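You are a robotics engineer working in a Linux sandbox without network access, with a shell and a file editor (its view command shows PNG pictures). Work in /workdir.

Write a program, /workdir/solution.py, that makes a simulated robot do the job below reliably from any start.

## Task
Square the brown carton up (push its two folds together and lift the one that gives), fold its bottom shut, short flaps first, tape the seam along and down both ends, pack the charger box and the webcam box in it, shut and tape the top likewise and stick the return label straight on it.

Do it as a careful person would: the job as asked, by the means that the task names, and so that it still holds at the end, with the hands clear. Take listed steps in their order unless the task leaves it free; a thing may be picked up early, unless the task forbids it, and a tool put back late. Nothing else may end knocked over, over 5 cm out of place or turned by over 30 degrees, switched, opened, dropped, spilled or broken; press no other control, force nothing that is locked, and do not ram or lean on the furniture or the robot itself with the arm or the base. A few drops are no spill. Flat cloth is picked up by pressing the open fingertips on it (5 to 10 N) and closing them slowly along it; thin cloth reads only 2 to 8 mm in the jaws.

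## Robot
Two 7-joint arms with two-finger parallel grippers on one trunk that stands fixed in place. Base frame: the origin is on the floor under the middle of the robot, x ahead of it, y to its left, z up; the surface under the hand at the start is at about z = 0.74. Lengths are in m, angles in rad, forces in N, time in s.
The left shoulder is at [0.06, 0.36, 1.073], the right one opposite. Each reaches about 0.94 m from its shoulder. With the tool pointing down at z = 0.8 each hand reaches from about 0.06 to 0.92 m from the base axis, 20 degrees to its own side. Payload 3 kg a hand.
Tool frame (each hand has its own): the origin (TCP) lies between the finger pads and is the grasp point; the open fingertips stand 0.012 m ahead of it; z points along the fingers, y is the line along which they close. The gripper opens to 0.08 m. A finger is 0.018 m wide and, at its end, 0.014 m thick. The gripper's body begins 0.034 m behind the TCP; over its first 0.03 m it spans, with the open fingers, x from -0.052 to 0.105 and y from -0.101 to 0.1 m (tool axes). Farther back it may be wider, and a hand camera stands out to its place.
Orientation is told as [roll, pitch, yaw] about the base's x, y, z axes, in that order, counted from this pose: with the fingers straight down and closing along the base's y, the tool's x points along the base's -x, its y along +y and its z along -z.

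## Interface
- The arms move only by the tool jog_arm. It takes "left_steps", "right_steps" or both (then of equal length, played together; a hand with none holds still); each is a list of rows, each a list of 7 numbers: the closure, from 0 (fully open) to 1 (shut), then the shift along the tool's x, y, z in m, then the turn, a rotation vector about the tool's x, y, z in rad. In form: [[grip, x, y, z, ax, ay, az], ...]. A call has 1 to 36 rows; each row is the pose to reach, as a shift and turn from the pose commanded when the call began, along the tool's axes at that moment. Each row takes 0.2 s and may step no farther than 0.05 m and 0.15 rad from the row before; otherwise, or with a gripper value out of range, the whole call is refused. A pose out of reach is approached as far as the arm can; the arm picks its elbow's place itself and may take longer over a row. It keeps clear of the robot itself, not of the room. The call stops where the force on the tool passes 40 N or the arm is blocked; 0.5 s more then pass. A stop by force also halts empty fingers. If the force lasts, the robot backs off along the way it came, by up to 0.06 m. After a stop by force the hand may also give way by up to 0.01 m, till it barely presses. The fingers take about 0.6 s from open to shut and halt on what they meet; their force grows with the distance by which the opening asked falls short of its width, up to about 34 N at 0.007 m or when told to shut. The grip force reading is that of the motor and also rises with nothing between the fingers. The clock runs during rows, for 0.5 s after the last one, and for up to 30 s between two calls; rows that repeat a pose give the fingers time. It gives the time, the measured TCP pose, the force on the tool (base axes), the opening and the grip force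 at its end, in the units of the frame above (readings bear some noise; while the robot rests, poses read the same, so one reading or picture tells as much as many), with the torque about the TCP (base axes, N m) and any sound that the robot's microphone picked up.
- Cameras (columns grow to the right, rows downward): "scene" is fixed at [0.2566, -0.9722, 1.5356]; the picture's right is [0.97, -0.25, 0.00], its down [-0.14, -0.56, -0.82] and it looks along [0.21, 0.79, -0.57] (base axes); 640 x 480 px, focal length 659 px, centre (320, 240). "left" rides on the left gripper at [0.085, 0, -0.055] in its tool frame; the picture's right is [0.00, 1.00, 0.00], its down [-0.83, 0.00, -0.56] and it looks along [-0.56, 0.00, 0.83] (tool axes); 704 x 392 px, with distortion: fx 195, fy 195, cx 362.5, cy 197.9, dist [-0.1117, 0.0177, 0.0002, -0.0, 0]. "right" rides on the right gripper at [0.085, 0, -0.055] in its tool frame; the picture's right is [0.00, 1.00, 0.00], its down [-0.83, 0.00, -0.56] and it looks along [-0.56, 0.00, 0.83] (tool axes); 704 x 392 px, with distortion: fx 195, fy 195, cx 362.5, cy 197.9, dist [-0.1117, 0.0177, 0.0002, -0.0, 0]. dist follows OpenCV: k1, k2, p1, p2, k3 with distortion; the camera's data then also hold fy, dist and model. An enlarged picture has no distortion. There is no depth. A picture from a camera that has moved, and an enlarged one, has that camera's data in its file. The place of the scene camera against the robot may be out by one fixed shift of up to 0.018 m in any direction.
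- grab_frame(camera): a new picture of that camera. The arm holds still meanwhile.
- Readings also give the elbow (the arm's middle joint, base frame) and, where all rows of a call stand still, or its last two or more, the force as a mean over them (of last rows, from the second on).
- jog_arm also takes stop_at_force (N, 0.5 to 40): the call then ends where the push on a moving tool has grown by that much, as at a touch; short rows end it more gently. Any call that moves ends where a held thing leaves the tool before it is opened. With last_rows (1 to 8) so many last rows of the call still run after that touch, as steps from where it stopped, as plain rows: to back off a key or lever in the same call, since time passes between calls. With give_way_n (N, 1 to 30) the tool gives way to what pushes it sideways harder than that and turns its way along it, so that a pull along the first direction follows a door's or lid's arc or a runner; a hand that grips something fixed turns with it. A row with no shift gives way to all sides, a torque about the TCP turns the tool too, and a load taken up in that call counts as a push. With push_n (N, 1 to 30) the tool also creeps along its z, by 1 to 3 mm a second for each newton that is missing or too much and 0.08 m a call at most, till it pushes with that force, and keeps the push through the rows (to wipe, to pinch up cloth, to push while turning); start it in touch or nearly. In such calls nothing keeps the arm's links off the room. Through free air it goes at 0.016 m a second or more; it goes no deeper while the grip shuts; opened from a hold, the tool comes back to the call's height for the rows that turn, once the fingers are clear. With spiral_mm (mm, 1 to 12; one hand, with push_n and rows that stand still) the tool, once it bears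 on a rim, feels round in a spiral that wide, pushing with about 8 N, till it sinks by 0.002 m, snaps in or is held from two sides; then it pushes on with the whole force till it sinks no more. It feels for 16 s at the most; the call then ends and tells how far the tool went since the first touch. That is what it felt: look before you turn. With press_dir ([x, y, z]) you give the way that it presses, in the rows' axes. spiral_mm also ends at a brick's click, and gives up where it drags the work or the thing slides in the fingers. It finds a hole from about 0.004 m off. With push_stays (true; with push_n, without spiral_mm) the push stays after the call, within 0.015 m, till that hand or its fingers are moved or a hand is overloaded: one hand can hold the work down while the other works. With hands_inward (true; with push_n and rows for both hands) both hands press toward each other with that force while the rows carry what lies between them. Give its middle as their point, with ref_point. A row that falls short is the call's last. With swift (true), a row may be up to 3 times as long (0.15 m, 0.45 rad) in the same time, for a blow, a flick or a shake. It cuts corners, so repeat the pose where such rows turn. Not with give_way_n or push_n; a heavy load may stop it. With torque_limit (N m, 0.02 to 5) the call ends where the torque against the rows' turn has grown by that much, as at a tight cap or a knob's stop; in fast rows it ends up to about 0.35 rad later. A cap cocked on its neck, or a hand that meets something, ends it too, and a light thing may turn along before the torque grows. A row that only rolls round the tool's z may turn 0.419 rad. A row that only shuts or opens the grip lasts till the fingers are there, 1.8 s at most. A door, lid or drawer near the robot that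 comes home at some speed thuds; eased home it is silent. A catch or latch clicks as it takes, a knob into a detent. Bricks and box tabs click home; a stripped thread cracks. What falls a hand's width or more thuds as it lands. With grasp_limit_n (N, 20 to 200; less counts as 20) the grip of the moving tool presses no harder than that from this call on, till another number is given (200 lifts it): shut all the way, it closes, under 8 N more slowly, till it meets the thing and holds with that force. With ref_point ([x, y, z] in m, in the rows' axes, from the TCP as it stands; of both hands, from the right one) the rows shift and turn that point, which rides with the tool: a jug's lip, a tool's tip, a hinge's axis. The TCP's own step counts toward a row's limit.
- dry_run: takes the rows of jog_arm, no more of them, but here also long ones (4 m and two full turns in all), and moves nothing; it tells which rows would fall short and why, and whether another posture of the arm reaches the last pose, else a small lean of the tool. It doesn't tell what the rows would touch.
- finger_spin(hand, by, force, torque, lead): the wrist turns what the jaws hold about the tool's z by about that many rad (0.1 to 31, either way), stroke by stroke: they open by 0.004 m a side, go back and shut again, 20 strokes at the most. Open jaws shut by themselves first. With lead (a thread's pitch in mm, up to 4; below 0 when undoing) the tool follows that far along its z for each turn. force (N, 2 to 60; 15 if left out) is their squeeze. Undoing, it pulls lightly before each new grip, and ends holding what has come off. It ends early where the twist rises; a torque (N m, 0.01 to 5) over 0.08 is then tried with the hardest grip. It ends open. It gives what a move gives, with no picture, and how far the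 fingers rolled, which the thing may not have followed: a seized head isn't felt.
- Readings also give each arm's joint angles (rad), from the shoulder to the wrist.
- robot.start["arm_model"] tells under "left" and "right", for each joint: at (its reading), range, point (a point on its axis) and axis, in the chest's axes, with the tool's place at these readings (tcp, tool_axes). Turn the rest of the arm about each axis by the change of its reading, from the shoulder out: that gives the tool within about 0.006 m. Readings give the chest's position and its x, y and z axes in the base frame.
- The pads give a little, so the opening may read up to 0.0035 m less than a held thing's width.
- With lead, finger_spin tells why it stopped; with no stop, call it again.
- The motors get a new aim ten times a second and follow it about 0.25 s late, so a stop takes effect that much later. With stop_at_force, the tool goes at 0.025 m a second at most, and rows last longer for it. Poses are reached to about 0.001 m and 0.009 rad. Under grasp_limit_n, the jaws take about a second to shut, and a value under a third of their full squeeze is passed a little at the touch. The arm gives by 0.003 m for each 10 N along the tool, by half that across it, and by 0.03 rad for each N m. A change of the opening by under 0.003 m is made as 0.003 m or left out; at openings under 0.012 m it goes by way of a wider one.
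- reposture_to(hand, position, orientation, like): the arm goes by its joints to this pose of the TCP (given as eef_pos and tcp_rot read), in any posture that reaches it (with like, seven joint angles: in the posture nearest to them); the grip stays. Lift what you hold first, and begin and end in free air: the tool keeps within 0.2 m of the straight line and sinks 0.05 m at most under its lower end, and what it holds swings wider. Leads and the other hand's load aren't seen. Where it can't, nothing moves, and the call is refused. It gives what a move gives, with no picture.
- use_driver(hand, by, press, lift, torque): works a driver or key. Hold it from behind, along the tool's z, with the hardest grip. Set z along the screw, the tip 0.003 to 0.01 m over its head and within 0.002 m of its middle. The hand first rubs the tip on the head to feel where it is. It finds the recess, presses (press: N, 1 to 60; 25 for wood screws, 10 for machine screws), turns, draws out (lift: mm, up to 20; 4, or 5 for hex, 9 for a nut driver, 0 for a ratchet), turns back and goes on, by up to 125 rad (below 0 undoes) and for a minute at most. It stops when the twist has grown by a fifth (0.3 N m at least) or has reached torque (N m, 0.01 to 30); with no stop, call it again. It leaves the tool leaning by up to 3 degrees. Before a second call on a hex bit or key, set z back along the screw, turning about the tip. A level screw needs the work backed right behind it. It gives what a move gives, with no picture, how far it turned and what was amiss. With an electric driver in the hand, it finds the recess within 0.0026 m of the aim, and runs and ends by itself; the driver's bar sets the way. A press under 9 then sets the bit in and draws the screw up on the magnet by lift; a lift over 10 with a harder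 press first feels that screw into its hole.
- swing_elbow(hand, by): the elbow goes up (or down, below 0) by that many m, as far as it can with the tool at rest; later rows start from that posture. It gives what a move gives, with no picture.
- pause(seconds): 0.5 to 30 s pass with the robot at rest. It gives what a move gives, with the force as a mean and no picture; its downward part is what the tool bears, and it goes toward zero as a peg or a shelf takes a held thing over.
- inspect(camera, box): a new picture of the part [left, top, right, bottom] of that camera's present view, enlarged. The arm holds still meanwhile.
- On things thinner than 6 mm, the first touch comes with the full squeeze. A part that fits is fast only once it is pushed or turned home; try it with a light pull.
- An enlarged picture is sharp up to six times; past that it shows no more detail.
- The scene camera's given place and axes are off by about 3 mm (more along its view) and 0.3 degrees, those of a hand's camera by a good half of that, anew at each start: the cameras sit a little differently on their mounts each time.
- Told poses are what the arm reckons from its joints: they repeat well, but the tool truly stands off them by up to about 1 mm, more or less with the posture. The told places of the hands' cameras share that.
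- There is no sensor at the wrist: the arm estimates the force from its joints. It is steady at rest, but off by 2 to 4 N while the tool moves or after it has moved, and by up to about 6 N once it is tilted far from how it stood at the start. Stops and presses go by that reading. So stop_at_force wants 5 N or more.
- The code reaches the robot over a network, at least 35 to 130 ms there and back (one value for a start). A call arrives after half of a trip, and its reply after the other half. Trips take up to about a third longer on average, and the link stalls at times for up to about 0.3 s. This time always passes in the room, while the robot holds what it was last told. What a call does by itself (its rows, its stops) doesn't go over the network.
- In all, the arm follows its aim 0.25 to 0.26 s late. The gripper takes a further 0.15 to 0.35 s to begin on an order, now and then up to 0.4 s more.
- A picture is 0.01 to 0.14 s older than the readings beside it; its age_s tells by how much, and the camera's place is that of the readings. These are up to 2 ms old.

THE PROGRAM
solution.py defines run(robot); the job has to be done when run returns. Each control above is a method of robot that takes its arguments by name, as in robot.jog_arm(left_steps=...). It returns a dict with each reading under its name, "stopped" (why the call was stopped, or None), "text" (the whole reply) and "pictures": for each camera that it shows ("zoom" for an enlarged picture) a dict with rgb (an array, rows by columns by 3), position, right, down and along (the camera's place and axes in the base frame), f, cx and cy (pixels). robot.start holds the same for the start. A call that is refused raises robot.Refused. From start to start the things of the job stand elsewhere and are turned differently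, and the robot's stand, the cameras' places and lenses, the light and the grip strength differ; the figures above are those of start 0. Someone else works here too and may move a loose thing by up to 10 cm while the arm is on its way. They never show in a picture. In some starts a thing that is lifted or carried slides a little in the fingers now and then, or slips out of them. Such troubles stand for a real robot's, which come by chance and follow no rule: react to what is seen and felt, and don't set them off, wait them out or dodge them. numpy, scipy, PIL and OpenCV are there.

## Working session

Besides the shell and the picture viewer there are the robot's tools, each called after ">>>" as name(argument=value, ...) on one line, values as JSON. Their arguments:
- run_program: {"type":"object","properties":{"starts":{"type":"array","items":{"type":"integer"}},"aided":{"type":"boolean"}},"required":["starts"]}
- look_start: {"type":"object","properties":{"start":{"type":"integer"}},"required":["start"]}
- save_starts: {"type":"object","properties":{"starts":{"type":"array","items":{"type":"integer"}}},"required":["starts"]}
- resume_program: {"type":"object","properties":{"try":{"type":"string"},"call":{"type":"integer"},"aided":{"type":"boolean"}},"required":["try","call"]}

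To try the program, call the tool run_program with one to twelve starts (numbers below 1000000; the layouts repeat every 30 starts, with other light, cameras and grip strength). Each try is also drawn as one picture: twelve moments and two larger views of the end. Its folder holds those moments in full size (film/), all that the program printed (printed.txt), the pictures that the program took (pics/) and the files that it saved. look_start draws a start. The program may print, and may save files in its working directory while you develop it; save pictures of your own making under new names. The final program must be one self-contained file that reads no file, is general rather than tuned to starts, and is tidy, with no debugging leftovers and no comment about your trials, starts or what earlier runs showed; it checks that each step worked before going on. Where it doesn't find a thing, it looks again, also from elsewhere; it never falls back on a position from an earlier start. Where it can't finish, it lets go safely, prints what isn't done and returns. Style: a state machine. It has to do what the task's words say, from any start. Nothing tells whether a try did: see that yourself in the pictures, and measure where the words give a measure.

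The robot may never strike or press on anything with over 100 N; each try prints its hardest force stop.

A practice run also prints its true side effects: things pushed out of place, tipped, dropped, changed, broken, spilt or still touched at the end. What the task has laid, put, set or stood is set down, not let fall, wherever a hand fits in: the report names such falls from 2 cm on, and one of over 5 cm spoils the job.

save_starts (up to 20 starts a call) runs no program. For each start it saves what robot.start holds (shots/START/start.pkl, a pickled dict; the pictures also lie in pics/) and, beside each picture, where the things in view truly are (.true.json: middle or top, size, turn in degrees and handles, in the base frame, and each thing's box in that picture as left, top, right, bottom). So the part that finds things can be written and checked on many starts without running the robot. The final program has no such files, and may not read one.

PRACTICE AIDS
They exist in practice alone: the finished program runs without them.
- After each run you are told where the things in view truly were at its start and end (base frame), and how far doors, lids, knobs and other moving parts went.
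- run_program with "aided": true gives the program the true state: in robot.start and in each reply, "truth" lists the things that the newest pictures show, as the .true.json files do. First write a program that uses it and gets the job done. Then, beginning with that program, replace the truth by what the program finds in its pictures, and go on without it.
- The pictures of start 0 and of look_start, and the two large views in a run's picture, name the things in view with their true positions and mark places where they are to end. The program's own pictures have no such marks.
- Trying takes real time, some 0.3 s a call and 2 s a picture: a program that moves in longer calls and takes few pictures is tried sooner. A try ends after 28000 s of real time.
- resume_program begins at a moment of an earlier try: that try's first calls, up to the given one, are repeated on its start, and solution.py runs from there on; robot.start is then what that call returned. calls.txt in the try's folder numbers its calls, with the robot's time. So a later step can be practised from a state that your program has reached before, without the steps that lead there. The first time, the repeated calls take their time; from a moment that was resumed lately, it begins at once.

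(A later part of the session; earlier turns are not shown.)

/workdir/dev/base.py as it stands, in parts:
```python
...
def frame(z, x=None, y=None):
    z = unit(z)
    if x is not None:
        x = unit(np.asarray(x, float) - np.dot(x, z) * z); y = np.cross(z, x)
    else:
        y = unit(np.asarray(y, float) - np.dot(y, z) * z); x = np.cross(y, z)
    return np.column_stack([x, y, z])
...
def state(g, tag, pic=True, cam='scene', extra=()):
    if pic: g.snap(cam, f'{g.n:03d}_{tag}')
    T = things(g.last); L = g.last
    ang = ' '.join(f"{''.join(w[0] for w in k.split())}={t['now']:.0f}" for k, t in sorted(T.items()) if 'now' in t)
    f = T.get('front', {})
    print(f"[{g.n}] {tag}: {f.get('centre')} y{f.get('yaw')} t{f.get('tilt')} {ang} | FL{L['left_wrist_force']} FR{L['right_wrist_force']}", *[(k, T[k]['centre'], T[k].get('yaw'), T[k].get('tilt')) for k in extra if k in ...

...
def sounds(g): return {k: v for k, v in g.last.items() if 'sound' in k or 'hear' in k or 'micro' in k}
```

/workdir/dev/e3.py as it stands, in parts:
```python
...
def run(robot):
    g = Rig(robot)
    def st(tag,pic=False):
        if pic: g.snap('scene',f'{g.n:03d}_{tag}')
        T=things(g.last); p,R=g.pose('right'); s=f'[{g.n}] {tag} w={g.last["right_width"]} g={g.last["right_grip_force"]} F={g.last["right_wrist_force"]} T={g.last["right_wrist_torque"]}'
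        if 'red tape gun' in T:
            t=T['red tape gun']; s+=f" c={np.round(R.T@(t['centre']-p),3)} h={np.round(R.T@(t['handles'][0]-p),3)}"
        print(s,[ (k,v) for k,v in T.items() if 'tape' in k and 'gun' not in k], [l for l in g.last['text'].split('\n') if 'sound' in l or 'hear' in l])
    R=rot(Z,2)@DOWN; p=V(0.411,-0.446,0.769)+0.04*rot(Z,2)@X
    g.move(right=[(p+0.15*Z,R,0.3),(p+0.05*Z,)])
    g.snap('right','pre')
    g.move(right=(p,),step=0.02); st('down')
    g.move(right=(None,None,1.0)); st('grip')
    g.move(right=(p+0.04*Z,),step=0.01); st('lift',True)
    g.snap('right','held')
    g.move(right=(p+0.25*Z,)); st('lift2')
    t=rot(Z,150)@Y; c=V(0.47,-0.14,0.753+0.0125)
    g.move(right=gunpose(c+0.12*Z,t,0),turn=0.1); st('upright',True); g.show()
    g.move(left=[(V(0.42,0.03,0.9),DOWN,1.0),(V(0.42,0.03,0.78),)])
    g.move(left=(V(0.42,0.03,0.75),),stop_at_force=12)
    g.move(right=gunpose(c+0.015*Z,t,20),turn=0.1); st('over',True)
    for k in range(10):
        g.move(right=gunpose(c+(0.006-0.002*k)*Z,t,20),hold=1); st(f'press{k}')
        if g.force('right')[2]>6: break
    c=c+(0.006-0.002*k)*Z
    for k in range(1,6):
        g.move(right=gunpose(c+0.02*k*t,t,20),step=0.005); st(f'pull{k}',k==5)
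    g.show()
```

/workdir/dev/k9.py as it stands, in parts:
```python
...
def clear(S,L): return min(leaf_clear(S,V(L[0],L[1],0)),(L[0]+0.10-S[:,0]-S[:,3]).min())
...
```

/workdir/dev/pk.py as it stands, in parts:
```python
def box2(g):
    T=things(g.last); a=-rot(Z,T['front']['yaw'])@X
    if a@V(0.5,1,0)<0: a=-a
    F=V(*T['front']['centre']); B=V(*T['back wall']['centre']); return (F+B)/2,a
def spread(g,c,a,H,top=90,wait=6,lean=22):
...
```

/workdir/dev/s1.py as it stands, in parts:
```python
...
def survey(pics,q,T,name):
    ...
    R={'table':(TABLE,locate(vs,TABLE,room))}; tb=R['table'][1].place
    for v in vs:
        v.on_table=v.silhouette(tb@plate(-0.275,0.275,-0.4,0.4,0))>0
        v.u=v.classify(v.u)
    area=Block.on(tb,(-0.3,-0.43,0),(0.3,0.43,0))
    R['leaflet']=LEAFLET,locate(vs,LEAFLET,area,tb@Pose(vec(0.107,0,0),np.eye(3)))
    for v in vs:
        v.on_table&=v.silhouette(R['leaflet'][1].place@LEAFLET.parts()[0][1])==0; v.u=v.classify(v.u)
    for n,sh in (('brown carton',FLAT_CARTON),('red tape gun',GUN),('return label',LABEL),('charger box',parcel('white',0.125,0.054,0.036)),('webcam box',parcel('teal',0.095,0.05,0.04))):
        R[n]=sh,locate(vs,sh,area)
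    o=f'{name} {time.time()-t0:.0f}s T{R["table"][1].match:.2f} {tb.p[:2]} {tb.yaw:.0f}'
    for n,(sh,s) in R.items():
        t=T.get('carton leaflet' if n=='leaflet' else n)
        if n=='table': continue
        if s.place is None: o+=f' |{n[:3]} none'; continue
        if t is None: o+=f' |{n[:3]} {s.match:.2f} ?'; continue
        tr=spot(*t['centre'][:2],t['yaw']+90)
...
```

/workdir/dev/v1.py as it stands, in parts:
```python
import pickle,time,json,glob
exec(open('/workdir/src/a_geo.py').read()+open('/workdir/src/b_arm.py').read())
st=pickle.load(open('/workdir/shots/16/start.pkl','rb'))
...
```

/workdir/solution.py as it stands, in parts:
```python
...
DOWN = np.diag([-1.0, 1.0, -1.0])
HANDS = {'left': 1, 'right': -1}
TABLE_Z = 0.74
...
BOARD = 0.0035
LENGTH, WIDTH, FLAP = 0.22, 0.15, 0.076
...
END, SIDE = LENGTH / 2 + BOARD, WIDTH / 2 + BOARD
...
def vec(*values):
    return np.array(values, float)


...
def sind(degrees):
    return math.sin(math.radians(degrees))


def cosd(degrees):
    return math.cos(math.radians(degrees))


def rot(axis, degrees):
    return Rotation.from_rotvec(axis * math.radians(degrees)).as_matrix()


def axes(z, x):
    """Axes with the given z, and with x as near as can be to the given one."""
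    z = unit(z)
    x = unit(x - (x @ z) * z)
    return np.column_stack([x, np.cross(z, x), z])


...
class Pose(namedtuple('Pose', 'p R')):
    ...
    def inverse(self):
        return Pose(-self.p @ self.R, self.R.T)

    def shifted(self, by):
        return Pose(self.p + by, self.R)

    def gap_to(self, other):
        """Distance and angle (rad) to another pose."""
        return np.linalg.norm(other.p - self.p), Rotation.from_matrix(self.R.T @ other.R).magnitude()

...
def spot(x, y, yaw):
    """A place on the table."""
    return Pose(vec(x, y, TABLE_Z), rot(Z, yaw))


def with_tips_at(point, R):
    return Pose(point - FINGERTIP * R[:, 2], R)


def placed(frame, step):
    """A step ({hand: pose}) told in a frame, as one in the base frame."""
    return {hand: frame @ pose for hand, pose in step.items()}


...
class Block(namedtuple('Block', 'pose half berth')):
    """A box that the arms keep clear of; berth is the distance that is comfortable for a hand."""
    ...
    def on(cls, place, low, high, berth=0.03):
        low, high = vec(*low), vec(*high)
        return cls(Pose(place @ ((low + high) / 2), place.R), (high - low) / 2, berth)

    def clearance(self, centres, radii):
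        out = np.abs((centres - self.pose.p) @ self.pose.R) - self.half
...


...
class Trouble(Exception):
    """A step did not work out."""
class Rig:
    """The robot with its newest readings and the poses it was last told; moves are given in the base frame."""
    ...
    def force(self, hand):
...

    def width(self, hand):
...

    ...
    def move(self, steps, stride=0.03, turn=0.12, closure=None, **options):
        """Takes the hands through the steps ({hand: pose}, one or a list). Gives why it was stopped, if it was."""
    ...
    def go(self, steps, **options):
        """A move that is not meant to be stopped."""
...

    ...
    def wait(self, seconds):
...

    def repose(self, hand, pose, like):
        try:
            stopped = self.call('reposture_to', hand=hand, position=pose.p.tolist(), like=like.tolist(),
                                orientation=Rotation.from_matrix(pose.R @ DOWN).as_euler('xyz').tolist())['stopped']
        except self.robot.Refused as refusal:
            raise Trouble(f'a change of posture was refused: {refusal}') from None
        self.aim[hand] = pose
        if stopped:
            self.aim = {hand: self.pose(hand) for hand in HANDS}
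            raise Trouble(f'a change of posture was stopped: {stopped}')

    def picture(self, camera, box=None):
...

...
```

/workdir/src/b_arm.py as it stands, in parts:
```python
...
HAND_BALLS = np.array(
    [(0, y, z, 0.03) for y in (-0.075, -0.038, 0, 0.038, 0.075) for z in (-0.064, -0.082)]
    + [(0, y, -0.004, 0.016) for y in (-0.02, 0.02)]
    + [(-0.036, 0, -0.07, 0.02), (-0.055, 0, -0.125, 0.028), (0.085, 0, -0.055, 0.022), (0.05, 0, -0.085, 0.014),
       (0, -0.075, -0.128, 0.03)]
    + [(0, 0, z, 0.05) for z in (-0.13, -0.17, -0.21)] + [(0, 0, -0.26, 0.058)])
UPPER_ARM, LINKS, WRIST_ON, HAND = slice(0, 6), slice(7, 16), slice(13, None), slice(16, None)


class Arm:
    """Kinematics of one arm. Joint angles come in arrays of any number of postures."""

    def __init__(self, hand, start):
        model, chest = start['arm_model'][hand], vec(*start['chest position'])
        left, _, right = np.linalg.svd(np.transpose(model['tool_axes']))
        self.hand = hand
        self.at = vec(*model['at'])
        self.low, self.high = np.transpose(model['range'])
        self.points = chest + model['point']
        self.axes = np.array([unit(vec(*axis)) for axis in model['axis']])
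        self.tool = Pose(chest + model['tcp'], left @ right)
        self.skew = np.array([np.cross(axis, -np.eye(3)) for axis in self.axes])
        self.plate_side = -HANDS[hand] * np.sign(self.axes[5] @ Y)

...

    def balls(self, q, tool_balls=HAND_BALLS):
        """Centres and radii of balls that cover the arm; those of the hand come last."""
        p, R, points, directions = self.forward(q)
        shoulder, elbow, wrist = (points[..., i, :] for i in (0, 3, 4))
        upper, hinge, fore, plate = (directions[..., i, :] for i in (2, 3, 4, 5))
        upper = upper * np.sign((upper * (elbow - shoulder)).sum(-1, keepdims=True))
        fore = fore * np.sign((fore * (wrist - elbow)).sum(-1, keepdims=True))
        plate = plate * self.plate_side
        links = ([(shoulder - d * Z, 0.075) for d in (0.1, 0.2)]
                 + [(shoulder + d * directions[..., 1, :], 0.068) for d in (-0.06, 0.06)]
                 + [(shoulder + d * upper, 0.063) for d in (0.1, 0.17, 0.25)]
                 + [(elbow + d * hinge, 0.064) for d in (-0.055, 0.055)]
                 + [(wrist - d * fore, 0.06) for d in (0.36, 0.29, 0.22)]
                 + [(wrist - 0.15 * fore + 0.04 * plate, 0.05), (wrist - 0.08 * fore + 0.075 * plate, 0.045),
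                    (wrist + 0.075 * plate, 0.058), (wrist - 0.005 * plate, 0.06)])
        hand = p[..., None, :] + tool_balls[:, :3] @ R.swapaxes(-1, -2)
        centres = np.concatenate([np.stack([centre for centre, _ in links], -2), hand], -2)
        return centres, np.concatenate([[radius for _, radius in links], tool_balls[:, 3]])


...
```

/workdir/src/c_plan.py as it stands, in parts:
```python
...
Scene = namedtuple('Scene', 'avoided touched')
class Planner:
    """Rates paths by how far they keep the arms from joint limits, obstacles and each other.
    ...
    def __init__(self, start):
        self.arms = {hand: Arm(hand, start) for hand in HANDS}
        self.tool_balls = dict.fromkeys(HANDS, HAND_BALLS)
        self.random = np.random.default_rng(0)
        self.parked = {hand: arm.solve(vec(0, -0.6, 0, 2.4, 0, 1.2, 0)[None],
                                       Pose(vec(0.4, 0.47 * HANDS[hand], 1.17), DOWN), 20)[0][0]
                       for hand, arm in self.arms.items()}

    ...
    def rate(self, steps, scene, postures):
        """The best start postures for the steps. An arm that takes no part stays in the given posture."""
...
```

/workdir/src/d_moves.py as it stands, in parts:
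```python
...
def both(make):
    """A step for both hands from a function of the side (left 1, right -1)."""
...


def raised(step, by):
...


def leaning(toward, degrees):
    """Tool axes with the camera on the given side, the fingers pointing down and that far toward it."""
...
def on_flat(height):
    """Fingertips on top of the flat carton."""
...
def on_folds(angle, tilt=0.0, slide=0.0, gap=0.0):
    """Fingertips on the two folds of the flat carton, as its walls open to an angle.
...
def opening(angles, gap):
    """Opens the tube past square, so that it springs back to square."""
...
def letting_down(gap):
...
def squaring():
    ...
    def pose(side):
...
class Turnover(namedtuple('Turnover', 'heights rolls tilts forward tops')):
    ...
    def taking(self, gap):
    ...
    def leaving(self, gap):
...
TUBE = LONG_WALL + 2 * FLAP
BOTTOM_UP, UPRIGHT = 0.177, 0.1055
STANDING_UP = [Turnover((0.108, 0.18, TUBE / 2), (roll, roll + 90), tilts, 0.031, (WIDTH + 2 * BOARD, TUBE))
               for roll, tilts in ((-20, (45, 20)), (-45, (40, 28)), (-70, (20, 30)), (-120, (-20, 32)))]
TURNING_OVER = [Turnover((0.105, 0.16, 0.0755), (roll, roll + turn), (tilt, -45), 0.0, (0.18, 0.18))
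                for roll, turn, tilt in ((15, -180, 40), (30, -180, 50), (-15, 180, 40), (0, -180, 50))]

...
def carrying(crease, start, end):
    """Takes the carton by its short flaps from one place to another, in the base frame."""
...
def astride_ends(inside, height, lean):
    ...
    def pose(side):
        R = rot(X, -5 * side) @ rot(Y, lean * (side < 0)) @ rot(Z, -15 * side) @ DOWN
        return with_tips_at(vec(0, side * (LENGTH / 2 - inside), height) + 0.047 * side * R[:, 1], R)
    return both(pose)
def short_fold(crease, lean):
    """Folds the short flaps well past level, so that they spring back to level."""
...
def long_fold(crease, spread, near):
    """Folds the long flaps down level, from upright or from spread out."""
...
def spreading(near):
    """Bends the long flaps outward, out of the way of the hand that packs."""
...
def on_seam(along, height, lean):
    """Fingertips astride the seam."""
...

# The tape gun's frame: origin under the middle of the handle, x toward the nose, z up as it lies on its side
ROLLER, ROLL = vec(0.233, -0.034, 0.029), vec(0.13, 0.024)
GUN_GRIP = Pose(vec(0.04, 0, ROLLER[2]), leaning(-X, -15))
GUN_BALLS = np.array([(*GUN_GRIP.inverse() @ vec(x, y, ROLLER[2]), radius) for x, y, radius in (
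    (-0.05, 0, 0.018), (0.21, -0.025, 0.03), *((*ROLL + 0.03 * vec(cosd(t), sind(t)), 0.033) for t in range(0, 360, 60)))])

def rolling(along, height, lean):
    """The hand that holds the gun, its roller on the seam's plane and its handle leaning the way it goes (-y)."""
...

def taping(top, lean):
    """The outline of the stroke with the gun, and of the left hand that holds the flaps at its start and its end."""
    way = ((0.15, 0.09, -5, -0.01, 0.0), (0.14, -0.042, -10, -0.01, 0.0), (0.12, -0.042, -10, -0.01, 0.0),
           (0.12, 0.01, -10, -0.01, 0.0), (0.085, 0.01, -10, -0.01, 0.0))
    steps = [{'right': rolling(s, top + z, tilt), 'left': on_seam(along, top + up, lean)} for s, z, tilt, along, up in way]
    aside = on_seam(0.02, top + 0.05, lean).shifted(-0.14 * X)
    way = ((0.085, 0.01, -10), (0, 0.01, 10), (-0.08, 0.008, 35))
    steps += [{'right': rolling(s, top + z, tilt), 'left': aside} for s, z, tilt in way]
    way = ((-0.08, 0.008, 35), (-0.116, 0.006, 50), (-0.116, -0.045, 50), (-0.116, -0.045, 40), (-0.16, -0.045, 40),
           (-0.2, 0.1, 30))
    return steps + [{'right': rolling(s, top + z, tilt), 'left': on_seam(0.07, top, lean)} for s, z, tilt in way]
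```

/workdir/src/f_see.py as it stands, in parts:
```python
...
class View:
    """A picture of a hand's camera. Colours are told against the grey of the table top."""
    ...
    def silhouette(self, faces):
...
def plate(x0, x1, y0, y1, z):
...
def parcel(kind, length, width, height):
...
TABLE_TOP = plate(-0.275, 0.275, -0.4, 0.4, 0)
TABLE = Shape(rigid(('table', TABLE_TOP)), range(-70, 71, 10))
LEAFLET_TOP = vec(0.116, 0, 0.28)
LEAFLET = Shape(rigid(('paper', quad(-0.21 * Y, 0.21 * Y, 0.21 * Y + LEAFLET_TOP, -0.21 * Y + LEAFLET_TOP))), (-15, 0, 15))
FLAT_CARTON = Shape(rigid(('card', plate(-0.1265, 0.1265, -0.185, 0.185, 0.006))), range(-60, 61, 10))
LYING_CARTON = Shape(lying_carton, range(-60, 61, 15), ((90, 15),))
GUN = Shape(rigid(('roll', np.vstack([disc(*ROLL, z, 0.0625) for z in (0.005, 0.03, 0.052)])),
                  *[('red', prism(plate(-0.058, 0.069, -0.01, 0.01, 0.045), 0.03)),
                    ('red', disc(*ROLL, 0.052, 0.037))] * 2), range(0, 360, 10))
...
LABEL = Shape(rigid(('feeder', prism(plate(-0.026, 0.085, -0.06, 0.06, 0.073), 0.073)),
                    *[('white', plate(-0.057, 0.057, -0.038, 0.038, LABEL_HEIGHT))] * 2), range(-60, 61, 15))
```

```bash
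cd /workdir; python - <<'E'
p='/workdir/src/d_moves.py'; s=open(p).read()
s=s.replace("(-70, (20, 30)), (-120, (-20, 32))","(-70, (20, 26)), (-120, (-20, 26))").replace("(30, -180, 50)","(30, -180, 45)")
s=s.replace("return with_tips_at(vec(0, side * (LENGTH / 2 - inside), height) + 0.047 * side * R[:, 1], R)","tip = vec(-0.0005 * lean * (side < 0), side * (LENGTH / 2 - inside), height)\n        return with_tips_at(tip + 0.047 * side * R[:, 1], R)")
s=s.replace("(*ROLL + 0.03 * vec(cosd(t), sind(t)), 0.033)","(*ROLL + 0.028 * vec(cosd(t), sind(t)), 0.032)")
a=s.index("def taping(")
s=s[:a]+'''def holding(top):
    """Where the left hand holds the flaps while the tape is started, where it waits, and where it holds at the end."""
    return on_seam(-0.005, top, -10), on_seam(0.03, top + 0.06, 0).shifted(-0.19 * X), on_seam(0.075, top, 10)


def taping(top):
    """The outline of the stroke with the gun."""
    first, aside, last = holding(top)
    way = ((0.16, 0.12, -5, aside), (0.16, 0.12, -5, first.shifted(0.07 * Z)), (0.14, -0.04, -10, first),
           (0.12, -0.04, -10, first), (0.12, 0.01, -10, first), (0.085, 0.01, -10, first), (0.085, 0.01, -10, aside),
           (0, 0.01, 10, aside), (-0.09, 0.008, 40, aside), (-0.09, 0.008, 40, last), (-0.116, 0.006, 50, last),
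           (-0.116, -0.04, 50, last), (-0.116, -0.04, 40, last), (-0.16, -0.04, 40, last), (-0.2, 0.1, 30, last))
    return [{'left': left, 'right': rolling(along, top + up, lean)} for along, up, lean, left in way]


def taking_gun():
    return [{'right': pose} for pose in (GUN_GRIP.shifted(0.2 * Z), GUN_GRIP.shifted(0.05 * Z), GUN_GRIP)]


class Parcel(namedtuple('Parcel', 'kind size leans offset rest')):
    """A box to pack: its colour and size, how the hand leans as it takes and leaves it, how far off its middle it is
    taken, and how high the TCP is once the box rests in the carton."""

    def packing(self, place, turn, carton, facing):
        """From over the box to its place in the carton, in the base frame."""
        toward = rot(Z, turn) @ X
        take = place @ Pose(-self.offset * toward + (self.size[2] - 0.002) * Z, leaning(toward, self.leans[0]))
        leave = carton @ Pose(vec(-0.011 * facing, 0, self.rest), leaning(facing * X, self.leans[1]))
        over = [Pose(vec(*pose.p[:2], TABLE_Z + 0.26), pose.R) for pose in (take, leave)]
        return [{'left': pose} for pose in (take.shifted(0.17 * Z), take, *over, leave)]


PARCELS = {'charger box': Parcel('white', (0.125, 0.054, 0.036), (27, 10), 0.018, 0.06),
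           'webcam box': Parcel('teal', (0.095, 0.05, 0.04), (10, 10), 0.011, 0.079)}
'''
open(p,'w').write(s)
p='/workdir/src/b_arm.py'; s=open(p).read()
s=s.replace("    + [(0, y, -0.004, 0.016) for y in (-0.02, 0.02)]\n","")
s=s.replace("UPPER_ARM, LINKS","""UPPER_ARM, LINKS""",1)
s=s.replace("""

class Arm:""","""

def hand_balls(width):
    fingers = [(0, side * (width / 2 + out), z, radius) for side in (-1, 1)
               for out, z, radius in ((0.006, 0.002, 0.0105), (0.012, -0.013, 0.012), (0.02, -0.028, 0.014))]
    return np.vstack([HAND_BALLS, fingers])


class Arm:""")
s=s.replace("def balls(self, q, tool_balls=HAND_BALLS):","def balls(self, q, tool_balls):")
open(p,'w').write(s)
p='/workdir/src/c_plan.py'; s=open(p).read()
s=s.replace("dict.fromkeys(HANDS, HAND_BALLS)","dict.fromkeys(HANDS, hand_balls(0.08))")
open(p,'w').write(s)
E
cat > src/g_eyes.py <<'E'


# ---------------------------------------------------------------- what is known of the table

LOOKOUTS = [both(lambda side: Pose(vec(x, y + 0.23 * side, z), DOWN))
            for x, y, z in ((0.415, -0.15, 1.2), (0.47, -0.08, 1.17), (0.38, -0.22, 1.24))]


def straight(x, y, yaw=0.0):
    return Pose(vec(x, y, 0), rot(Z, yaw))


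class World:
    """Where the things are, and what they look like at present."""

    def __init__(self):
        self.shapes = {'leaflet': LEAFLET, 'carton': FLAT_CARTON, 'tape gun': GUN, 'label': LABEL,
                       **{name: parcel(box.kind, *box.size) for name, box in PARCELS.items()}}
        self.places = {}
        self.extras = {}
        self.carton_size = (0.1265, 0.185, 0.013)
        self.greys = dict.fromkeys(HANDS, np.log(vec(146, 146, 142)))
        self.views = {}

    @property
    def area(self):
        return Block.on(self.places['table'], (-0.3, -0.43, 0), (0.3, 0.43, 0))

    def outline(self, name):
        parts = self.shapes[name].parts(*self.extras[name]) if name in self.extras else self.shapes[name].usual_parts
        return self.places[name] @ np.vstack([faces for _, faces in parts])

    def classify(self, ignored=()):
        """Tells the colours of the newest views. Those of the ignored things do not count as anything else's."""
        for hand, view in self.views.items():
            if 'table' in self.places:
                view.on_table = view.silhouette(self.places['table'] @ TABLE_TOP) > 0
            for name in ignored:
                if name in self.places:
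                    view.on_table &= cv2.dilate(view.silhouette(self.outline(name)), np.ones((5, 5))) == 0
            self.greys[hand] = view.classify(self.greys[hand])

    def spy(self, name):
        """Looks for a thing in the newest views, and tells whether it was found."""
        if name == 'table':
            self.classify()
            sight = locate(self.views.values(), TABLE, Block.on(spot(0, 0, 0), (0.1, -0.9, 0), (1.2, 0.7, 0)))
        else:
            self.classify(LOOKALIKES[name])
            expected = self.places.get(name, self.places['table'] @ straight(0.11, 0) if name == 'leaflet' else None)
            sight = locate(self.views.values(), self.shapes[name], self.area, expected)
        if sight.match < LEAST_MATCH.get(name, 0.55):
            return False
        self.places[name], self.extras[name] = sight.place, sight.extras
        return True

    def expect_carton(self, place, shape, size):
        self.places['carton'], self.shapes['carton'], self.carton_size = place, shape, size
        self.extras.pop('carton', None)

    def blocks(self, carton=None):
        """The things as obstacles, by name; the carton may be thought of as standing elsewhere."""
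        if 'table' not in self.places:
            return {'table': Block.on(spot(0, 0, 0), (0.2, -1, -0.1), (1.2, 1, 0.1))}
        places = {**self.places, 'carton': carton or self.places.get('carton')}
        half = vec(*self.carton_size)
        extents = {'table': [((-0.275, -0.4, -0.1), (0.275, 0.4, 0), 0)],
                   'carton': [(half * (-1, -1, 0), half, 0)],
                   'tape gun': [((-0.06, -0.012, 0), (0.07, 0.012, 0.047), 0), ((0.18, -0.05, 0), (0.248, 0.01, 0.056), 0)],
                   'label': [((-0.03, -0.06, 0), (0.085, 0.06, 0.076), 0), ((-0.057, -0.038, 0.07), (0, 0.038, 0.076), 0)],
                   **{name: [(vec(*box.size) * (-0.5, -0.5, 0), vec(*box.size) * (0.5, 0.5, 1), 0)]
                      for name, box in PARCELS.items()}}
        blocks = {(name, index): Block.on(places[name], low, high, 0.01)
                  for name, parts in extents.items() if places.get(name) for index, (low, high, _) in enumerate(parts)}
        if 'tape gun' in places:
            for turn in (0, 60, 120):
                blocks['tape gun', turn + 2] = Block.on(places['tape gun'] @ straight(*ROLL, turn),
                                                        (-0.053, -0.022, 0), (0.053, 0.022, 0.058), 0.01)
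        if 'leaflet' in places:
            board = Pose(LEAFLET_TOP / 2, axes(LEAFLET_TOP, X))
            blocks['leaflet', 0] = Block(places['leaflet'] @ board, vec(0.003, 0.21, 0.152), 0.03)
        blocks['wall', 0] = Block.on(places['table'], (0.28, -2, -1), (1, 2, 2))
        return blocks

    def scene(self, *touched, carton=None):
        blocks = self.blocks(carton)
        return Scene({key: block for key, block in blocks.items() if key[0] not in touched},
                     {key: block for key, block in blocks.items() if key[0] in touched})

    def room(self, place, half):
        """How far the carton, of that half size, would be at a place from the other things and the table's edges."""
        rim = place @ np.vstack([plate(-half[0], half[0], -half[1], half[1], 0.02)[0],
                                 plate(-half[0], half[0], -half[1], half[1], 0.002)[0]])
        others = [block.clearance(rim, 0) for (name, _), block in self.blocks().items() if name not in ('table', 'carton')]
        inset = (vec(0.275, 0.4) - np.abs(self.places['table'].inverse() @ rim)[:, :2]).min()
        return min(others), inset


LOOKALIKES = {'leaflet': (), 'carton': ('leaflet',), 'tape gun': ('leaflet',), 'label': ('leaflet',),
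              'charger box': ('leaflet', 'label'), 'webcam box': ('leaflet',)}
LEAST_MATCH = {'table': 0.3, 'leaflet': 0.4, 'tape gun': 0.5}
E
cat > src/h_job.py <<'E'


# ---------------------------------------------------------------- the job

class Job:
    """The state machine. Each state returns the next one."""

    def __init__(self, robot):
        self.rig = Rig(robot)
        self.planner = Planner(robot.start)
        self.world = World()
        self.upright = False
        self.gun_place = None
        self.work_place = None
        self.to_pack = list(PARCELS)

    def run(self, state):
        while state:
            state = state()

    # ------------------------------------------------------------ looking

    def look(self, hands=HANDS):
        postures = self.rig.postures
        balls = [self.planner.arms[hand].balls(postures[hand], hand_balls(self.rig.width(hand))) for hand in HANDS]
        arms = [np.concatenate(part) for part in zip(*balls)]
        self.world.views = {hand: View(self.rig.picture(hand), arms) for hand in hands}

    def find(self, name):
        """Finds a thing in the newest views, or else from other places."""
        for lookout in (None, *LOOKOUTS):
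            if lookout:
                self.approach({'lookout': [lookout]}, self.world.scene())
                self.look()
            if self.world.spy(name):
                return self.world.places[name]
        raise Trouble(f'the {name} was not found')

    # ------------------------------------------------------------ getting there

    def shape_hands(self, closure, gun=False):
        """Tells the planner how wide the hands will be, and whether the gun is held."""
        self.planner.tool_balls = dict.fromkeys(HANDS, hand_balls(0.08 * (1 - closure)))
        if gun:
            self.planner.tool_balls['right'] = np.vstack([hand_balls(0.02), GUN_BALLS])

    def best(self, options, scene, enough=0.75):
        """The option (a list of steps) with the best plan, as its key and that plan."""
        best = None
        for key, steps in options.items():
            plan = self.planner.rate(steps, scene, self.planner.parked)
            if best is None or plan.merit > best[1].merit:
                best = key, plan
            if plan.merit > enough:
                break
        return best

    def travel(self, goals, poses=None):
        """Takes the arms by their joints to the goal postures, ending on the poses where those are given."""
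        merit, legs = self.planner.route(goals, self.world.scene(), self.rig.postures)
        if merit < 0:
            raise Trouble('there is no clear way for the arms')
        for index, (hand, passing) in enumerate(legs):
            arm, now = self.planner.arms[hand], self.rig.postures[hand]
            stops = []
            for posture in passing:
                count = math.ceil(np.abs(posture - now).max() / 0.7)
                stops += [now + (posture - now) * k / count for k in range(1, count + 1)]
                now = posture
            for posture in stops:
                self.rig.repose(hand, arm.pose(posture), posture)
        if poses:
            self.rig.go(poses)

    def approach(self, options, scene):
        """Brings the hands to the first step of the best option, and gives its key."""
        key, plan = self.best(options, scene)
        if plan.merit < 0:
            raise Trouble(f'the arms have no room ({plan.why})')
        self.travel(plan.postures, options[key][0])
        return key

    def hover(self, name, options, closure, touched=()):
        """Comes over a thing for the best of options(place), until it is seen to lie there still.

        Gives its place and the key of the option.
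        """
        for _ in range(4):
            place = self.world.places[name]
            self.shape_hands(closure)
            key = self.approach(options(place), self.world.scene(name, *touched))
            hands = list(options(place)[key][0])
            self.rig.grip(closure, *hands)
            self.look(hands)
            aims = dict(self.rig.aim)
            found = self.find(name)
            far, angle = found.gap_to(place)
            if far < 0.015 and angle < 0.1 and all(aims[hand] is self.rig.aim[hand] for hand in HANDS):
                return found, key
        raise Trouble(f'the {name} does not stay where it was seen')

    def squeeze(self, step, gap, inward, force, stride):
        """Closes the hands in on the carton, from a gap, till they press with that force. Gives the gap then."""
        def pressure():
            return (self.rig.force('left') - self.rig.force('right')) @ inward / 2
        free = pressure()
        self.rig.go(step(gap), stride=0.004)
        while pressure() - free < force:
            gap -= stride
            if gap < -0.02:
                raise Trouble('the carton is not between the hands')
            self.rig.go(step(gap))
        return gap

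    # ------------------------------------------------------------ choosing places

    def places_by(self, candidates, half, least_room, merits, enough):
        """The first of the candidate places that is good enough, else the best. merits(place) yields its ratings."""
        best = (-1.0, None)
        for place in candidates:
            others, inset = self.world.room(place, half)
            if others < least_room[0] or inset < least_room[1]:
                continue
            merit = 1.0
            for rating in merits(place):
                merit = min(merit, rating)
                if merit <= best[0]:
                    break
            best = max(best, (merit, place), key=lambda option: option[0])
            if best[0] >= enough:
                break
        return best

    def merit(self, options, closure, carton, *touched, gun=False):
        self.shape_hands(closure, gun)
        return self.best(options, self.world.scene('carton', *touched, carton=carton), 0.6)[1].merit

    def open_places(self):
        """Places well out on the table, where the hands can roll the carton between them."""
        table = self.world.places['table']
        places = [table @ straight(x, y, yaw) for x in (-0.15, -0.11, -0.07, -0.04) for y in (-0.08, -0.04, 0, 0.04, 0.08)
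                  for yaw in {0, round(-table.yaw / 2)}]
        return sorted(places, key=lambda place: np.linalg.norm(place.p[:2] - (0.47, -0.13)) + abs(place.yaw) / 500)

    def landing(self, turnovers, start, wanted=None, enough=0.55):
        """Where to set the carton down after turning it: at the wanted place if possible. Gives merit and place."""
        def merits(end):
            if min(self.world.room(start.toward(end, share), (SIDE, END))[0] for share in (0.3, 0.6)) < 0.005:
                yield -1.0
            yield self.merit({way: way.outline(start, end) for way in turnovers}, 0.55, start)
        return self.places_by([wanted] * bool(wanted) + self.open_places()[:14], (SIDE, END), (0.03, 0.015), merits, enough)

    def choose_work_place(self):
        """A place where the flaps can be folded and taped."""
        crease, table = UPRIGHT if self.upright else BOTTOM_UP, self.world.places['table']
        places = [table @ straight(x, y, yaw) for x in (-0.175, -0.155, -0.13) for y in np.arange(-0.15, 0.11, 0.035)
                  for yaw in (10, 0, -8, -16, -24, -32)]
        places.sort(key=lambda place: np.linalg.norm(place.p[:2] - (0.39, -0.18)) + abs(place.yaw + 17) / 250)

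        def merits(place):
            yield self.merit({0: along(place, taping(crease + BOARD))}, 0.35, place, 'tape gun', gun=True)
            yield self.merit(short_options(place, crease), 0, place)
            yield self.merit(long_options(place, crease, self.upright), 1, place)
        merit, self.work_place = self.places_by(places, (SIDE, END), (0.03, 0.015), merits, 0.55)
        if merit < 0:
            raise Trouble('there is no place to work on the carton')

    # ------------------------------------------------------------ states

    def survey(self):
        self.approach({'lookout': [LOOKOUTS[0]]}, self.world.scene())
        self.look()
        for name in ('table', *self.world.shapes):
            self.find(name)
        return self.make_room

    def make_room(self):
        """Slides the flat carton aside if the hands would not fit beside it."""
        start = self.world.places['carton']
        shifts = [(x, y, yaw) for x in np.arange(-0.075, 0.08, 0.025) for y in np.arange(-0.06, 0.07, 0.015)
                  for yaw in range(-24, 25, 8)]
        shifts.sort(key=lambda shift: math.hypot(shift[0], shift[1], shift[2] / 400))

        def merits(place):
            if place.gap_to(start)[0] > 0.001 and self.world.room(start.toward(place, 0.5), (0.1265, 0.185))[0] < 0.002:
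                yield -1.0
            yield self.merit({0: along(place, squaring())}, 0.6, place, 'table')
            yield self.landing(STANDING_UP, place @ straight(0, -0.01), enough=0.4)[0]
        merit, place = self.places_by([start @ straight(*shift) for shift in shifts], (0.1265, 0.185), (0.002, -0.03), merits, 0.4)
        if merit < 0:
            raise Trouble('there is no room beside the carton')
        far, angle = place.gap_to(start)
        if far < 0.001 and angle < 0.01:
            return self.square
        start, _ = self.hover('carton', lambda at: {0: [placed(at, on_flat(0.18)), placed(at, on_flat(0.01)),
                                                        placed(place, on_flat(0.01))]}, 0.6, ['table'])
        self.rig.go(placed(start, on_flat(0.03)))
        self.rig.go(placed(start, on_flat(0.005)), stride=0.005)
        self.rig.go([placed(start.toward(place, share), on_flat(0.005)) for share in (0.25, 0.5, 0.75, 1)], stride=0.008)
        self.rig.go(placed(place, on_flat(0.1)), stride=0.02)
        self.world.places['carton'] = place
        return self.square

    def square(self):
        rig = self.rig
        place, _ = self.hover('carton', lambda at: {0: along(at, squaring())}, 0.6, ['table'])
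        rig.go(placed(place, raised(on_folds(0, gap=0.007), 0.022)))
        rig.go(placed(place, on_folds(0, gap=0.007)), stride=0.005, stop_at_force=15)
        gap = self.squeeze(lambda gap: placed(place, on_folds(0, gap=gap)), -0.002, place.R[:, 1], 23, 0.001)
        rig.go(along(place, opening((4, 6, 9, 12, 16, *range(20, 131, 5)), gap)), stride=0.007)
        rig.wait(20)
        rig.go(along(place, letting_down(gap)), stride=0.007)
        left, right = (place.inverse() @ rig.aim[hand] for hand in HANDS)
        rig.go(placed(place, {'left': left.shifted(0.01 * Y)}), stride=0.002)
        rig.go(along(place, [{'left': left.shifted(vec(0, 0.03, 0.06)), 'right': right.shifted(vec(0, -0.01, 0.01))},
                             {'left': left.shifted(vec(0, 0.07, 0.23)), 'right': right.shifted(vec(0, -0.04, 0.1))}]))
        self.world.expect_carton(place @ straight(0, -0.01), LYING_CARTON, (TUBE / 2, END + 0.01, 0.16))
        return self.stand_up

    def turn(self, turnovers, wanted):
        """Clamps the carton by its end walls, turns it and sets it down; gives where."""
        rig = self.rig
        merit, end = self.landing(turnovers, self.world.places['carton'], wanted)
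        if merit < 0:
            raise Trouble('there is no room to turn the carton')
        start, way = self.hover('carton', lambda at: {way: way.outline(at, end) for way in turnovers}, 0.55)
        rig.go(placed(start, way.taking(0.02)), stride=0.02)
        gap = self.squeeze(lambda gap: placed(start, way.taking(gap)), 0.0, start.R[:, 1], 11, 0.0015)
        rig.go(way.way(start, end, gap), stride=0.015, turn=0.09)
        rig.go(placed(end, way.leaving(gap)), stride=0.003)
        rig.go(placed(end, way.leaving(0.02)), stride=0.005)
        rig.go(way.outline(start, end)[-1])
        return end

    def stand_up(self):
        self.choose_work_place()
        end = self.turn(STANDING_UP, self.work_place)
        self.world.expect_carton(end, standing(BOTTOM_UP, False, (0, 5), (0, 5)), (SIDE, END, TUBE))
        return self.carry

    @property
    def crease(self):
        return UPRIGHT if self.upright else BOTTOM_UP

    def carry(self):
        rig, end = self.rig, self.work_place
        far, angle = end.gap_to(self.world.places['carton'])
        if far > 0.01 or angle > 0.05:
            start, _ = self.hover('carton', lambda at: {0: carrying(self.crease, at, end)}, 0.4)
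            steps = carrying(self.crease, start, end)
            rig.go(steps[1], stride=0.02)
            rig.grip(1, *HANDS)
            rig.go(steps[2:-1], stride=0.015, turn=0.06)
            rig.grip(0.4, *HANDS)
            rig.go(steps[-1])
            self.world.places['carton'] = end
        return self.spread if self.upright else self.fold_short

    def fold_short(self):
        rig, crease = self.rig, self.crease
        place, lean = self.hover('carton', lambda at: short_options(at, crease), 0)
        steps = short_options(place, crease)[lean]
        rig.go(steps[1], stride=0.02)
        rig.go(steps[2:-3], stride=0.008)
        rig.wait(15)
        rig.go(steps[-3], stride=0.008)
        rig.go(steps[-2:])
        long = (-52, 12) if self.upright else (0, 5)
        self.world.expect_carton(place, standing(crease, self.upright, long, (87, 5)), self.world.carton_size)
        return self.fold_long

    def fold_long(self):
        rig, crease = self.rig, self.crease
        place, near = self.hover('carton', lambda at: long_options(at, crease, self.upright), 1)
        steps = long_options(place, crease, self.upright)[near]
        rig.go(steps[1], stride=0.02)
        rig.go(steps[2:-3], stride=0.008)
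        rig.wait(10)
        rig.go(steps[-3:], stride=0.015)
        self.world.expect_carton(place, standing(crease, self.upright, (53, 8), (87, 2)), (SIDE, END, crease + 0.055))
        return self.take_gun

    def take_gun(self):
        rig = self.rig
        place, _ = self.hover('tape gun', lambda at: {0: along(at, taking_gun())}, 0.3, ['table'])
        over, near, grip = along(place, taking_gun())
        rig.go(near)
        rig.go(grip, stride=0.012)
        rig.grip(1, 'right')
        if not 0.015 < rig.width('right') < 0.027:
            raise Trouble('the tape gun was not gripped')
        rig.go(near, stride=0.01)
        rig.go(over)
        self.gun_place = self.world.places.pop('tape gun')
        return self.tape

    def tape(self):
        rig, top = self.rig, self.crease + BOARD
        self.shape_hands(0.35, gun=True)
        self.approach({0: along(self.world.places['carton'], taping(top))}, self.world.scene('carton'))
        rig.grip(0.35, 'left')
        self.look()
        place = self.find('carton')
        first, aside, last = (place @ pose for pose in holding(top))

        def roll(*way, **options):
            rig.go([{'right': place @ rolling(s, top + up, lean)} for s, up, lean in way], **options)

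        def hold(pose):
            rig.go([{'left': pose.shifted(0.08 * Z)}, {'left': pose.shifted(0.05 * Z)}])
            rig.go({'left': pose.shifted(-0.005 * Z)}, stride=0.006)
        hold(first)
        roll((0.145, 0.0, -10), (0.14, -0.04, -10), stride=0.02)
        rig.sounds.clear()
        s = 0.126
        while not rig.sounds and s > 0.108:
            s -= 0.0015
            roll((s, -0.04, -10), (s, -0.04, -10), stride=0.005)
        s -= 0.002
        for point in ((s, -0.02, -10), (s, 0, -10), (s - 0.002, 0.007, -10), (0.11, 0.009, -10), (0.085, 0.0085, -10)):
            roll(point, stride=0.004)
        rig.go([{'left': first.shifted(0.04 * Z)}, {'left': aside}])
        for point in ((0.06, 0.0085, -10), (0.03, 0.008, 0), (0, 0.0075, 10), (-0.045, 0.0065, 25), (-0.09, 0.0055, 40)):
            roll(point, stride=0.005, turn=0.05)
        hold(last)
        for point in ((-0.105, 0.006, 48), (-0.116, 0.006, 50), (-0.123, 0.001, 50), (-0.122, -0.006, 50), (-0.117, -0.012, 50),
                      (-0.116, -0.025, 50), (-0.116, -0.04, 50), (-0.117, -0.04, 44), (-0.118, -0.04, 41), (-0.118, -0.04, 38)):
            roll(point, stride=0.005, turn=0.05)
        roll((-0.16, -0.04, 41), stride=0.005)
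        roll((-0.2, 0.1, 30), stride=0.02)
        rig.go({'left': last.shifted(0.1 * Z)})
        self.world.expect_carton(place, standing(self.crease, self.upright, (90, 1), (90, 1)), (SIDE, END, top))
        return self.put_gun_back

    def put_gun_back(self):
        rig = self.rig
        over, near, grip = steps = along(self.gun_place, taking_gun())
        self.shape_hands(0.35, gun=True)
        self.approach({0: steps}, self.world.scene('table'))
        rig.go(near)
        rig.move(grip, stride=0.005, stop_at_force=10)
        rig.grip(0.3, 'right')
        rig.go(over)
        self.world.places['tape gun'], self.gun_place = self.gun_place, None
        return self.stick_label if self.upright else self.turn_over

    def turn_over(self):
        self.upright = True
        self.choose_work_place()
        end = self.turn(TURNING_OVER, self.work_place)
        self.world.expect_carton(end, standing(UPRIGHT, True, (0, 5), (0, 5)), (SIDE, END, UPRIGHT + FLAP))
        return self.carry

    def spread(self):
        rig = self.rig
        place, near = self.hover('carton', lambda at: {near: along(at, spreading(near)) for near in HANDS}, 1)
        steps = along(place, spreading(near))
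        rig.go(steps[1], stride=0.02)
        rig.go(steps[2:-3], stride=0.008)
        rig.wait(6)
        rig.go(steps[-3:], stride=0.015)
        self.world.expect_carton(place, standing(UPRIGHT, True, (-52, 12), (0, 5)), (SIDE + 0.06, END, UPRIGHT + FLAP))
        return self.pack

    def pack(self):
        rig, name = self.rig, self.to_pack[0]
        box, carton = PARCELS[name], self.world.places['carton']

        def options(at):
            return {(turn, facing): box.packing(at, turn, carton, facing) for facing in (-1, 1) for turn in (0, 180)}
        place, key = self.hover(name, options, 0.08, ['table', 'carton'])
        _, take, lifted, over, leave = options(place)[key]
        rig.go(raised(take, 0.04))
        rig.go(take, stride=0.008)
        rig.grip(1, 'left')
        rig.go(raised(take, 0.03), stride=0.01)
        rig.go([lifted, over])
        self.world.places.pop(name)
        rig.go(raised(leave, 0.03), stride=0.015)
        rig.move(leave, stride=0.004, stop_at_force=7)
        rig.grip(0.1, 'left')
        rig.go(over, stride=0.02)
        self.to_pack.pop(0)
        return self.pack if self.to_pack else self.fold_short

    def stick_label(self):
        return None


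def along(place, steps):
    return [placed(place, step) for step in steps]


def short_options(place, crease):
    return {lean: along(place, short_fold(crease, lean)) for lean in (0, 15)}


def long_options(place, crease, spread):
    return {near: along(place, long_fold(crease, spread, near)) for near in HANDS}


def run(robot):
    job = Job(robot)
    job.run(job.survey)
E
cat > dev/hook.py <<'E'


# ================= dev hook
import pickle, time, traceback, base64
np.set_printoptions(precision=3, suppress=True, linewidth=200)
LOG = open('log.txt', 'w')
def log(*a): print(*a, file=LOG, flush=True)
N = [RESUME['call'] if RESUME else 0]
def short_truth(rep):
    T = {t['name'].replace('brown carton ', '').replace('brown carton', 'front'): t for t in rep.get('truth') or []}
    return T
def carton_truth(T):
    f = T.get('front'); b = T.get('back wall')
    ang = ' '.join(f"{''.join(w[0] for w in k.split())}={t['now']:.0f}" for k, t in sorted(T.items()) if 'now' in t)
    mid = (np.array(f['centre']) + b['centre']) / 2 if f and b else None
    return f"mid {mid} front {f and (f['centre'], f['yaw'], f['tilt'])} {ang}"
_call = Rig.call
def call(self, control, **a):
    N[0] += 1
    rep = _call(self, control, **a)
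    if control in ('jog_arm', 'pause', 'reposture_to'):
        R = self.readings
        log(f"  [{N[0]}] {control[:3]} {'L' * ('left_steps' in a)}{'R' * ('right_steps' in a)}{a.get('hand', '')} FL{R['left_wrist_force']} FR{R['right_wrist_force']} w {R['left_width']} {R['right_width']}",
            rep.get('heard') or '', rep['stopped'] or '', *[k for k in rep if 'leant' in k or 'short' in k])
        if rep['stopped'] and 'stop_at_force' not in a or any('leant' in k for k in rep): print(N[0], 'STOP', str(rep['stopped'])[:70], *[k for k in rep if 'leant' in k])
    return rep
Rig.call = call
_look = Job.look
def look(self, hands=HANDS):
    if TRUTH: self.rig.picture('scene')
    n0 = N[0]; _look(self, hands); w = self.world
    pickle.dump(dict(calls={h: n0 + 1 + i for i, h in enumerate(hands)}, q=self.rig.postures, widths={h: self.rig.width(h) for h in HANDS}, places={k: tuple(v) for k, v in w.places.items()},
                     greys=w.greys, state=CUR[0], upright=self.upright, carton=(w.shapes['carton'].extras, w.carton_size), truth=self.rig.readings.get('truth')), open(f'look_{n0 + 1:03d}.pkl', 'wb'))
    if TRUTH: log(f'  [{n0 + 1}] truth', carton_truth(short_truth(self.rig.readings)))
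Job.look = look
_locate = locate
def locate(views, shape, area, expected=None):
    s = _locate(views, shape, area, expected); LAST[0] = s
    return s
LAST = [None]; CUR = [None]
_spy = World.spy
def spy(self, name):
    old = self.places.get(name); ok = _spy(self, name); s = LAST[0]
    if s.place is not None:
        d = old and old.inverse() @ s.place
        log(f'  [{N[0]}] spy {name} {ok} m={s.match:.2f} {s.place.p[:2]} {s.place.yaw:.1f} ex={np.round(s.extras)}', f'moved {np.round(d.p[:2] * 1e3)} {d.yaw:.1f}' if old else '')
        ims = []
        for v in self.views.values():
            im = np.clip(v.rgb[:, :, ::-1], 0, 255).astype(np.uint8).copy()
            if name != 'table':
                for k, f in self.shapes[name].parts(*s.extras):
                    cv2.drawContours(im, cv2.findContours(v.silhouette(s.place @ f), cv2.RETR_LIST, cv2.CHAIN_APPROX_NONE)[0], -1, (0, 255, 0), 1)
            ims.append(im)
        if CUR[0] != 'survey' or not ok: cv2.imwrite(f'spy_{N[0]:03d}_{name[:3]}.jpg', np.hstack(ims))
    else: log(f'  [{N[0]}] spy {name} nothing')
    if not ok: print(N[0], 'not seen', name, round(float(s.match), 2))
    return ok
World.spy = spy
_approach = Job.approach
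def approach(self, options, scene):
    key, plan = self.best(options, scene); log(f'  plan {str(key)[:90]} {plan.merit:.2f} {plan.why}')
    return _approach(self, options, scene)
Job.approach = approach
_route = Planner.route
def route(self, *a):
    r = _route(self, *a); log(f'  route {r[0]:.2f}', [h for h, _ in r[1]]); return r
Planner.route = route
_pb = Job.places_by
def places_by(self, c, half, *a):
    t = time.time(); r = _pb(self, c, half, *a)
    if time.time() - t > 0.0 and sys._getframe(2).f_code.co_name != 'merits': log(f'  place[{sys._getframe(1).f_code.co_name}] {r[0]:.2f}', r[1] and (r[1].p[:2], round(r[1].yaw)), f'{time.time() - t:.1f}s')
    return r
import sys
Job.places_by = places_by
def wrap_state(name):
    f = getattr(Job, name)
    def g(self):
        CUR[0] = name; log(f'[{N[0]}] == {name} t={self.rig.readings["clock"]}')
        w = self.world; views, w.views = w.views, {}
        mem = dict(call=N[0], state=name, job={k: v for k, v in vars(self).items() if k not in ('rig', 'planner', 'world')}, closure=self.rig.closure, aim=self.rig.aim,
                   world={k: v for k, v in vars(w).items() if k != 'shapes'}, carton=SHAPE[0])
        pickle.dump(plain(mem), open(f'st_{N[0]:03d}_{name}.pkl', 'wb')); w.views = views
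        if name == UNTIL and (not RESUME or N[0] > RESUME['call']): return None
        return f(self)
    g.__name__ = name; g.__doc__ = f.__doc__; setattr(Job, name, g)
def plain(v):
    if isinstance(v, Pose): return ('POSE', v.p, v.R)
    if isinstance(v, dict): return {k: plain(x) for k, x in v.items()}
    return v
def unplain(v):
    if isinstance(v, tuple) and v and isinstance(v[0], str) and v[0] == 'POSE': return Pose(v[1], v[2])
    if isinstance(v, dict): return {k: unplain(x) for k, x in v.items()}
    return v
SHAPE = ['FLAT_CARTON']
_standing = standing
def standing(*a):
    s = _standing(*a); NAMES[id(s)] = (s, f'standing{a!r}'); return s
NAMES = {id(FLAT_CARTON): (0, 'FLAT_CARTON'), id(LYING_CARTON): (0, 'LYING_CARTON')}
_expect = World.expect_carton
def expect(self, place, shape, *a): SHAPE[0] = NAMES[id(shape)][1]; _expect(self, place, shape, *a)
World.expect_carton = expect
for _n in STATES:
    if hasattr(Job, _n): wrap_state(_n)
def run(robot):
    t0 = time.time()
    if RESUME: robot.start['arm_model'] = ARM_MODEL
    job = Job(robot); state = job.survey
    if RESUME:
        m = unplain(RESUME); vars(job).update(m['job']); vars(job.world).update(m['world']); job.rig.closure = m['closure']; job.rig.aim = m['aim']
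        job.world.shapes['carton'] = eval(m['carton']); SHAPE[0] = m['carton']; state = getattr(job, m['state'])
    try:
        (globals()['experiment'](job) if 'experiment' in globals() else job.run(state))
    except Exception as e:
        log(traceback.format_exc()); print(N[0], CUR[0], 'EXC', repr(e)[:200])
    print('end', N[0], CUR[0], f'{time.time() - t0:.0f}s')
E
cat > dev/make.py <<'E'
"""make.py [final] [until=state] [from=runs/x/st_..pkl] [truth] [x=dev/exp.py]"""
import sys,glob,pickle,base64
a=dict((x.split('=')+[''])[:2] for x in sys.argv[1:])
s=''.join(open(f).read() for f in sorted(glob.glob('/workdir/src/*.py')))
if 'final' not in a:
    b=lambda d:f"__import__('pickle').loads(__import__('base64').b64decode({base64.b64encode(d)!r}))"
    s+=f"\nTRUTH={'truth' in a}\nUNTIL={a.get('until')!r}\nSTATES={open('/workdir/dev/states.txt').read().split()!r}\n"
    if 'from' in a:
        f=glob.glob(a['from'])[0]; print(f)
        s+=f"RESUME={b(open(f,'rb').read())}\nARM_MODEL={pickle.load(open('/workdir/shots/16/start.pkl','rb'))['arm_model']!r}\n"
    else: s+="RESUME=None\n"
    s+=open('/workdir/dev/hook.py').read()
    if 'x' in a: s+='\n'+open(a['x']).read()
compile(s,'solution.py','exec'); open(a.get('out','/workdir/solution.py'),'w').write(s)
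E
echo "survey make_room square stand_up carry fold_short fold_long take_gun tape put_gun_back turn_over spread pack stick_label" > dev/states.txt
python - <<'E'
import pickle
A=[pickle.load(open(f'/workdir/shots/{s}/start.pkl','rb'))['arm_model'] for s in (0,16,23)]
print(A[0]==A[1]==A[2], A[0]['left']['at'], A[1]['left']['at'])
E
python dev/make.py truth
```

```text
False [0.08238, -0.25639, 0.09599, 2.54382, 0.03246, 0.85277, 0.15516] [0.18291, -0.29042, 0.13491, 2.50228, 0.04904, 0.9259, 0.28205]
```

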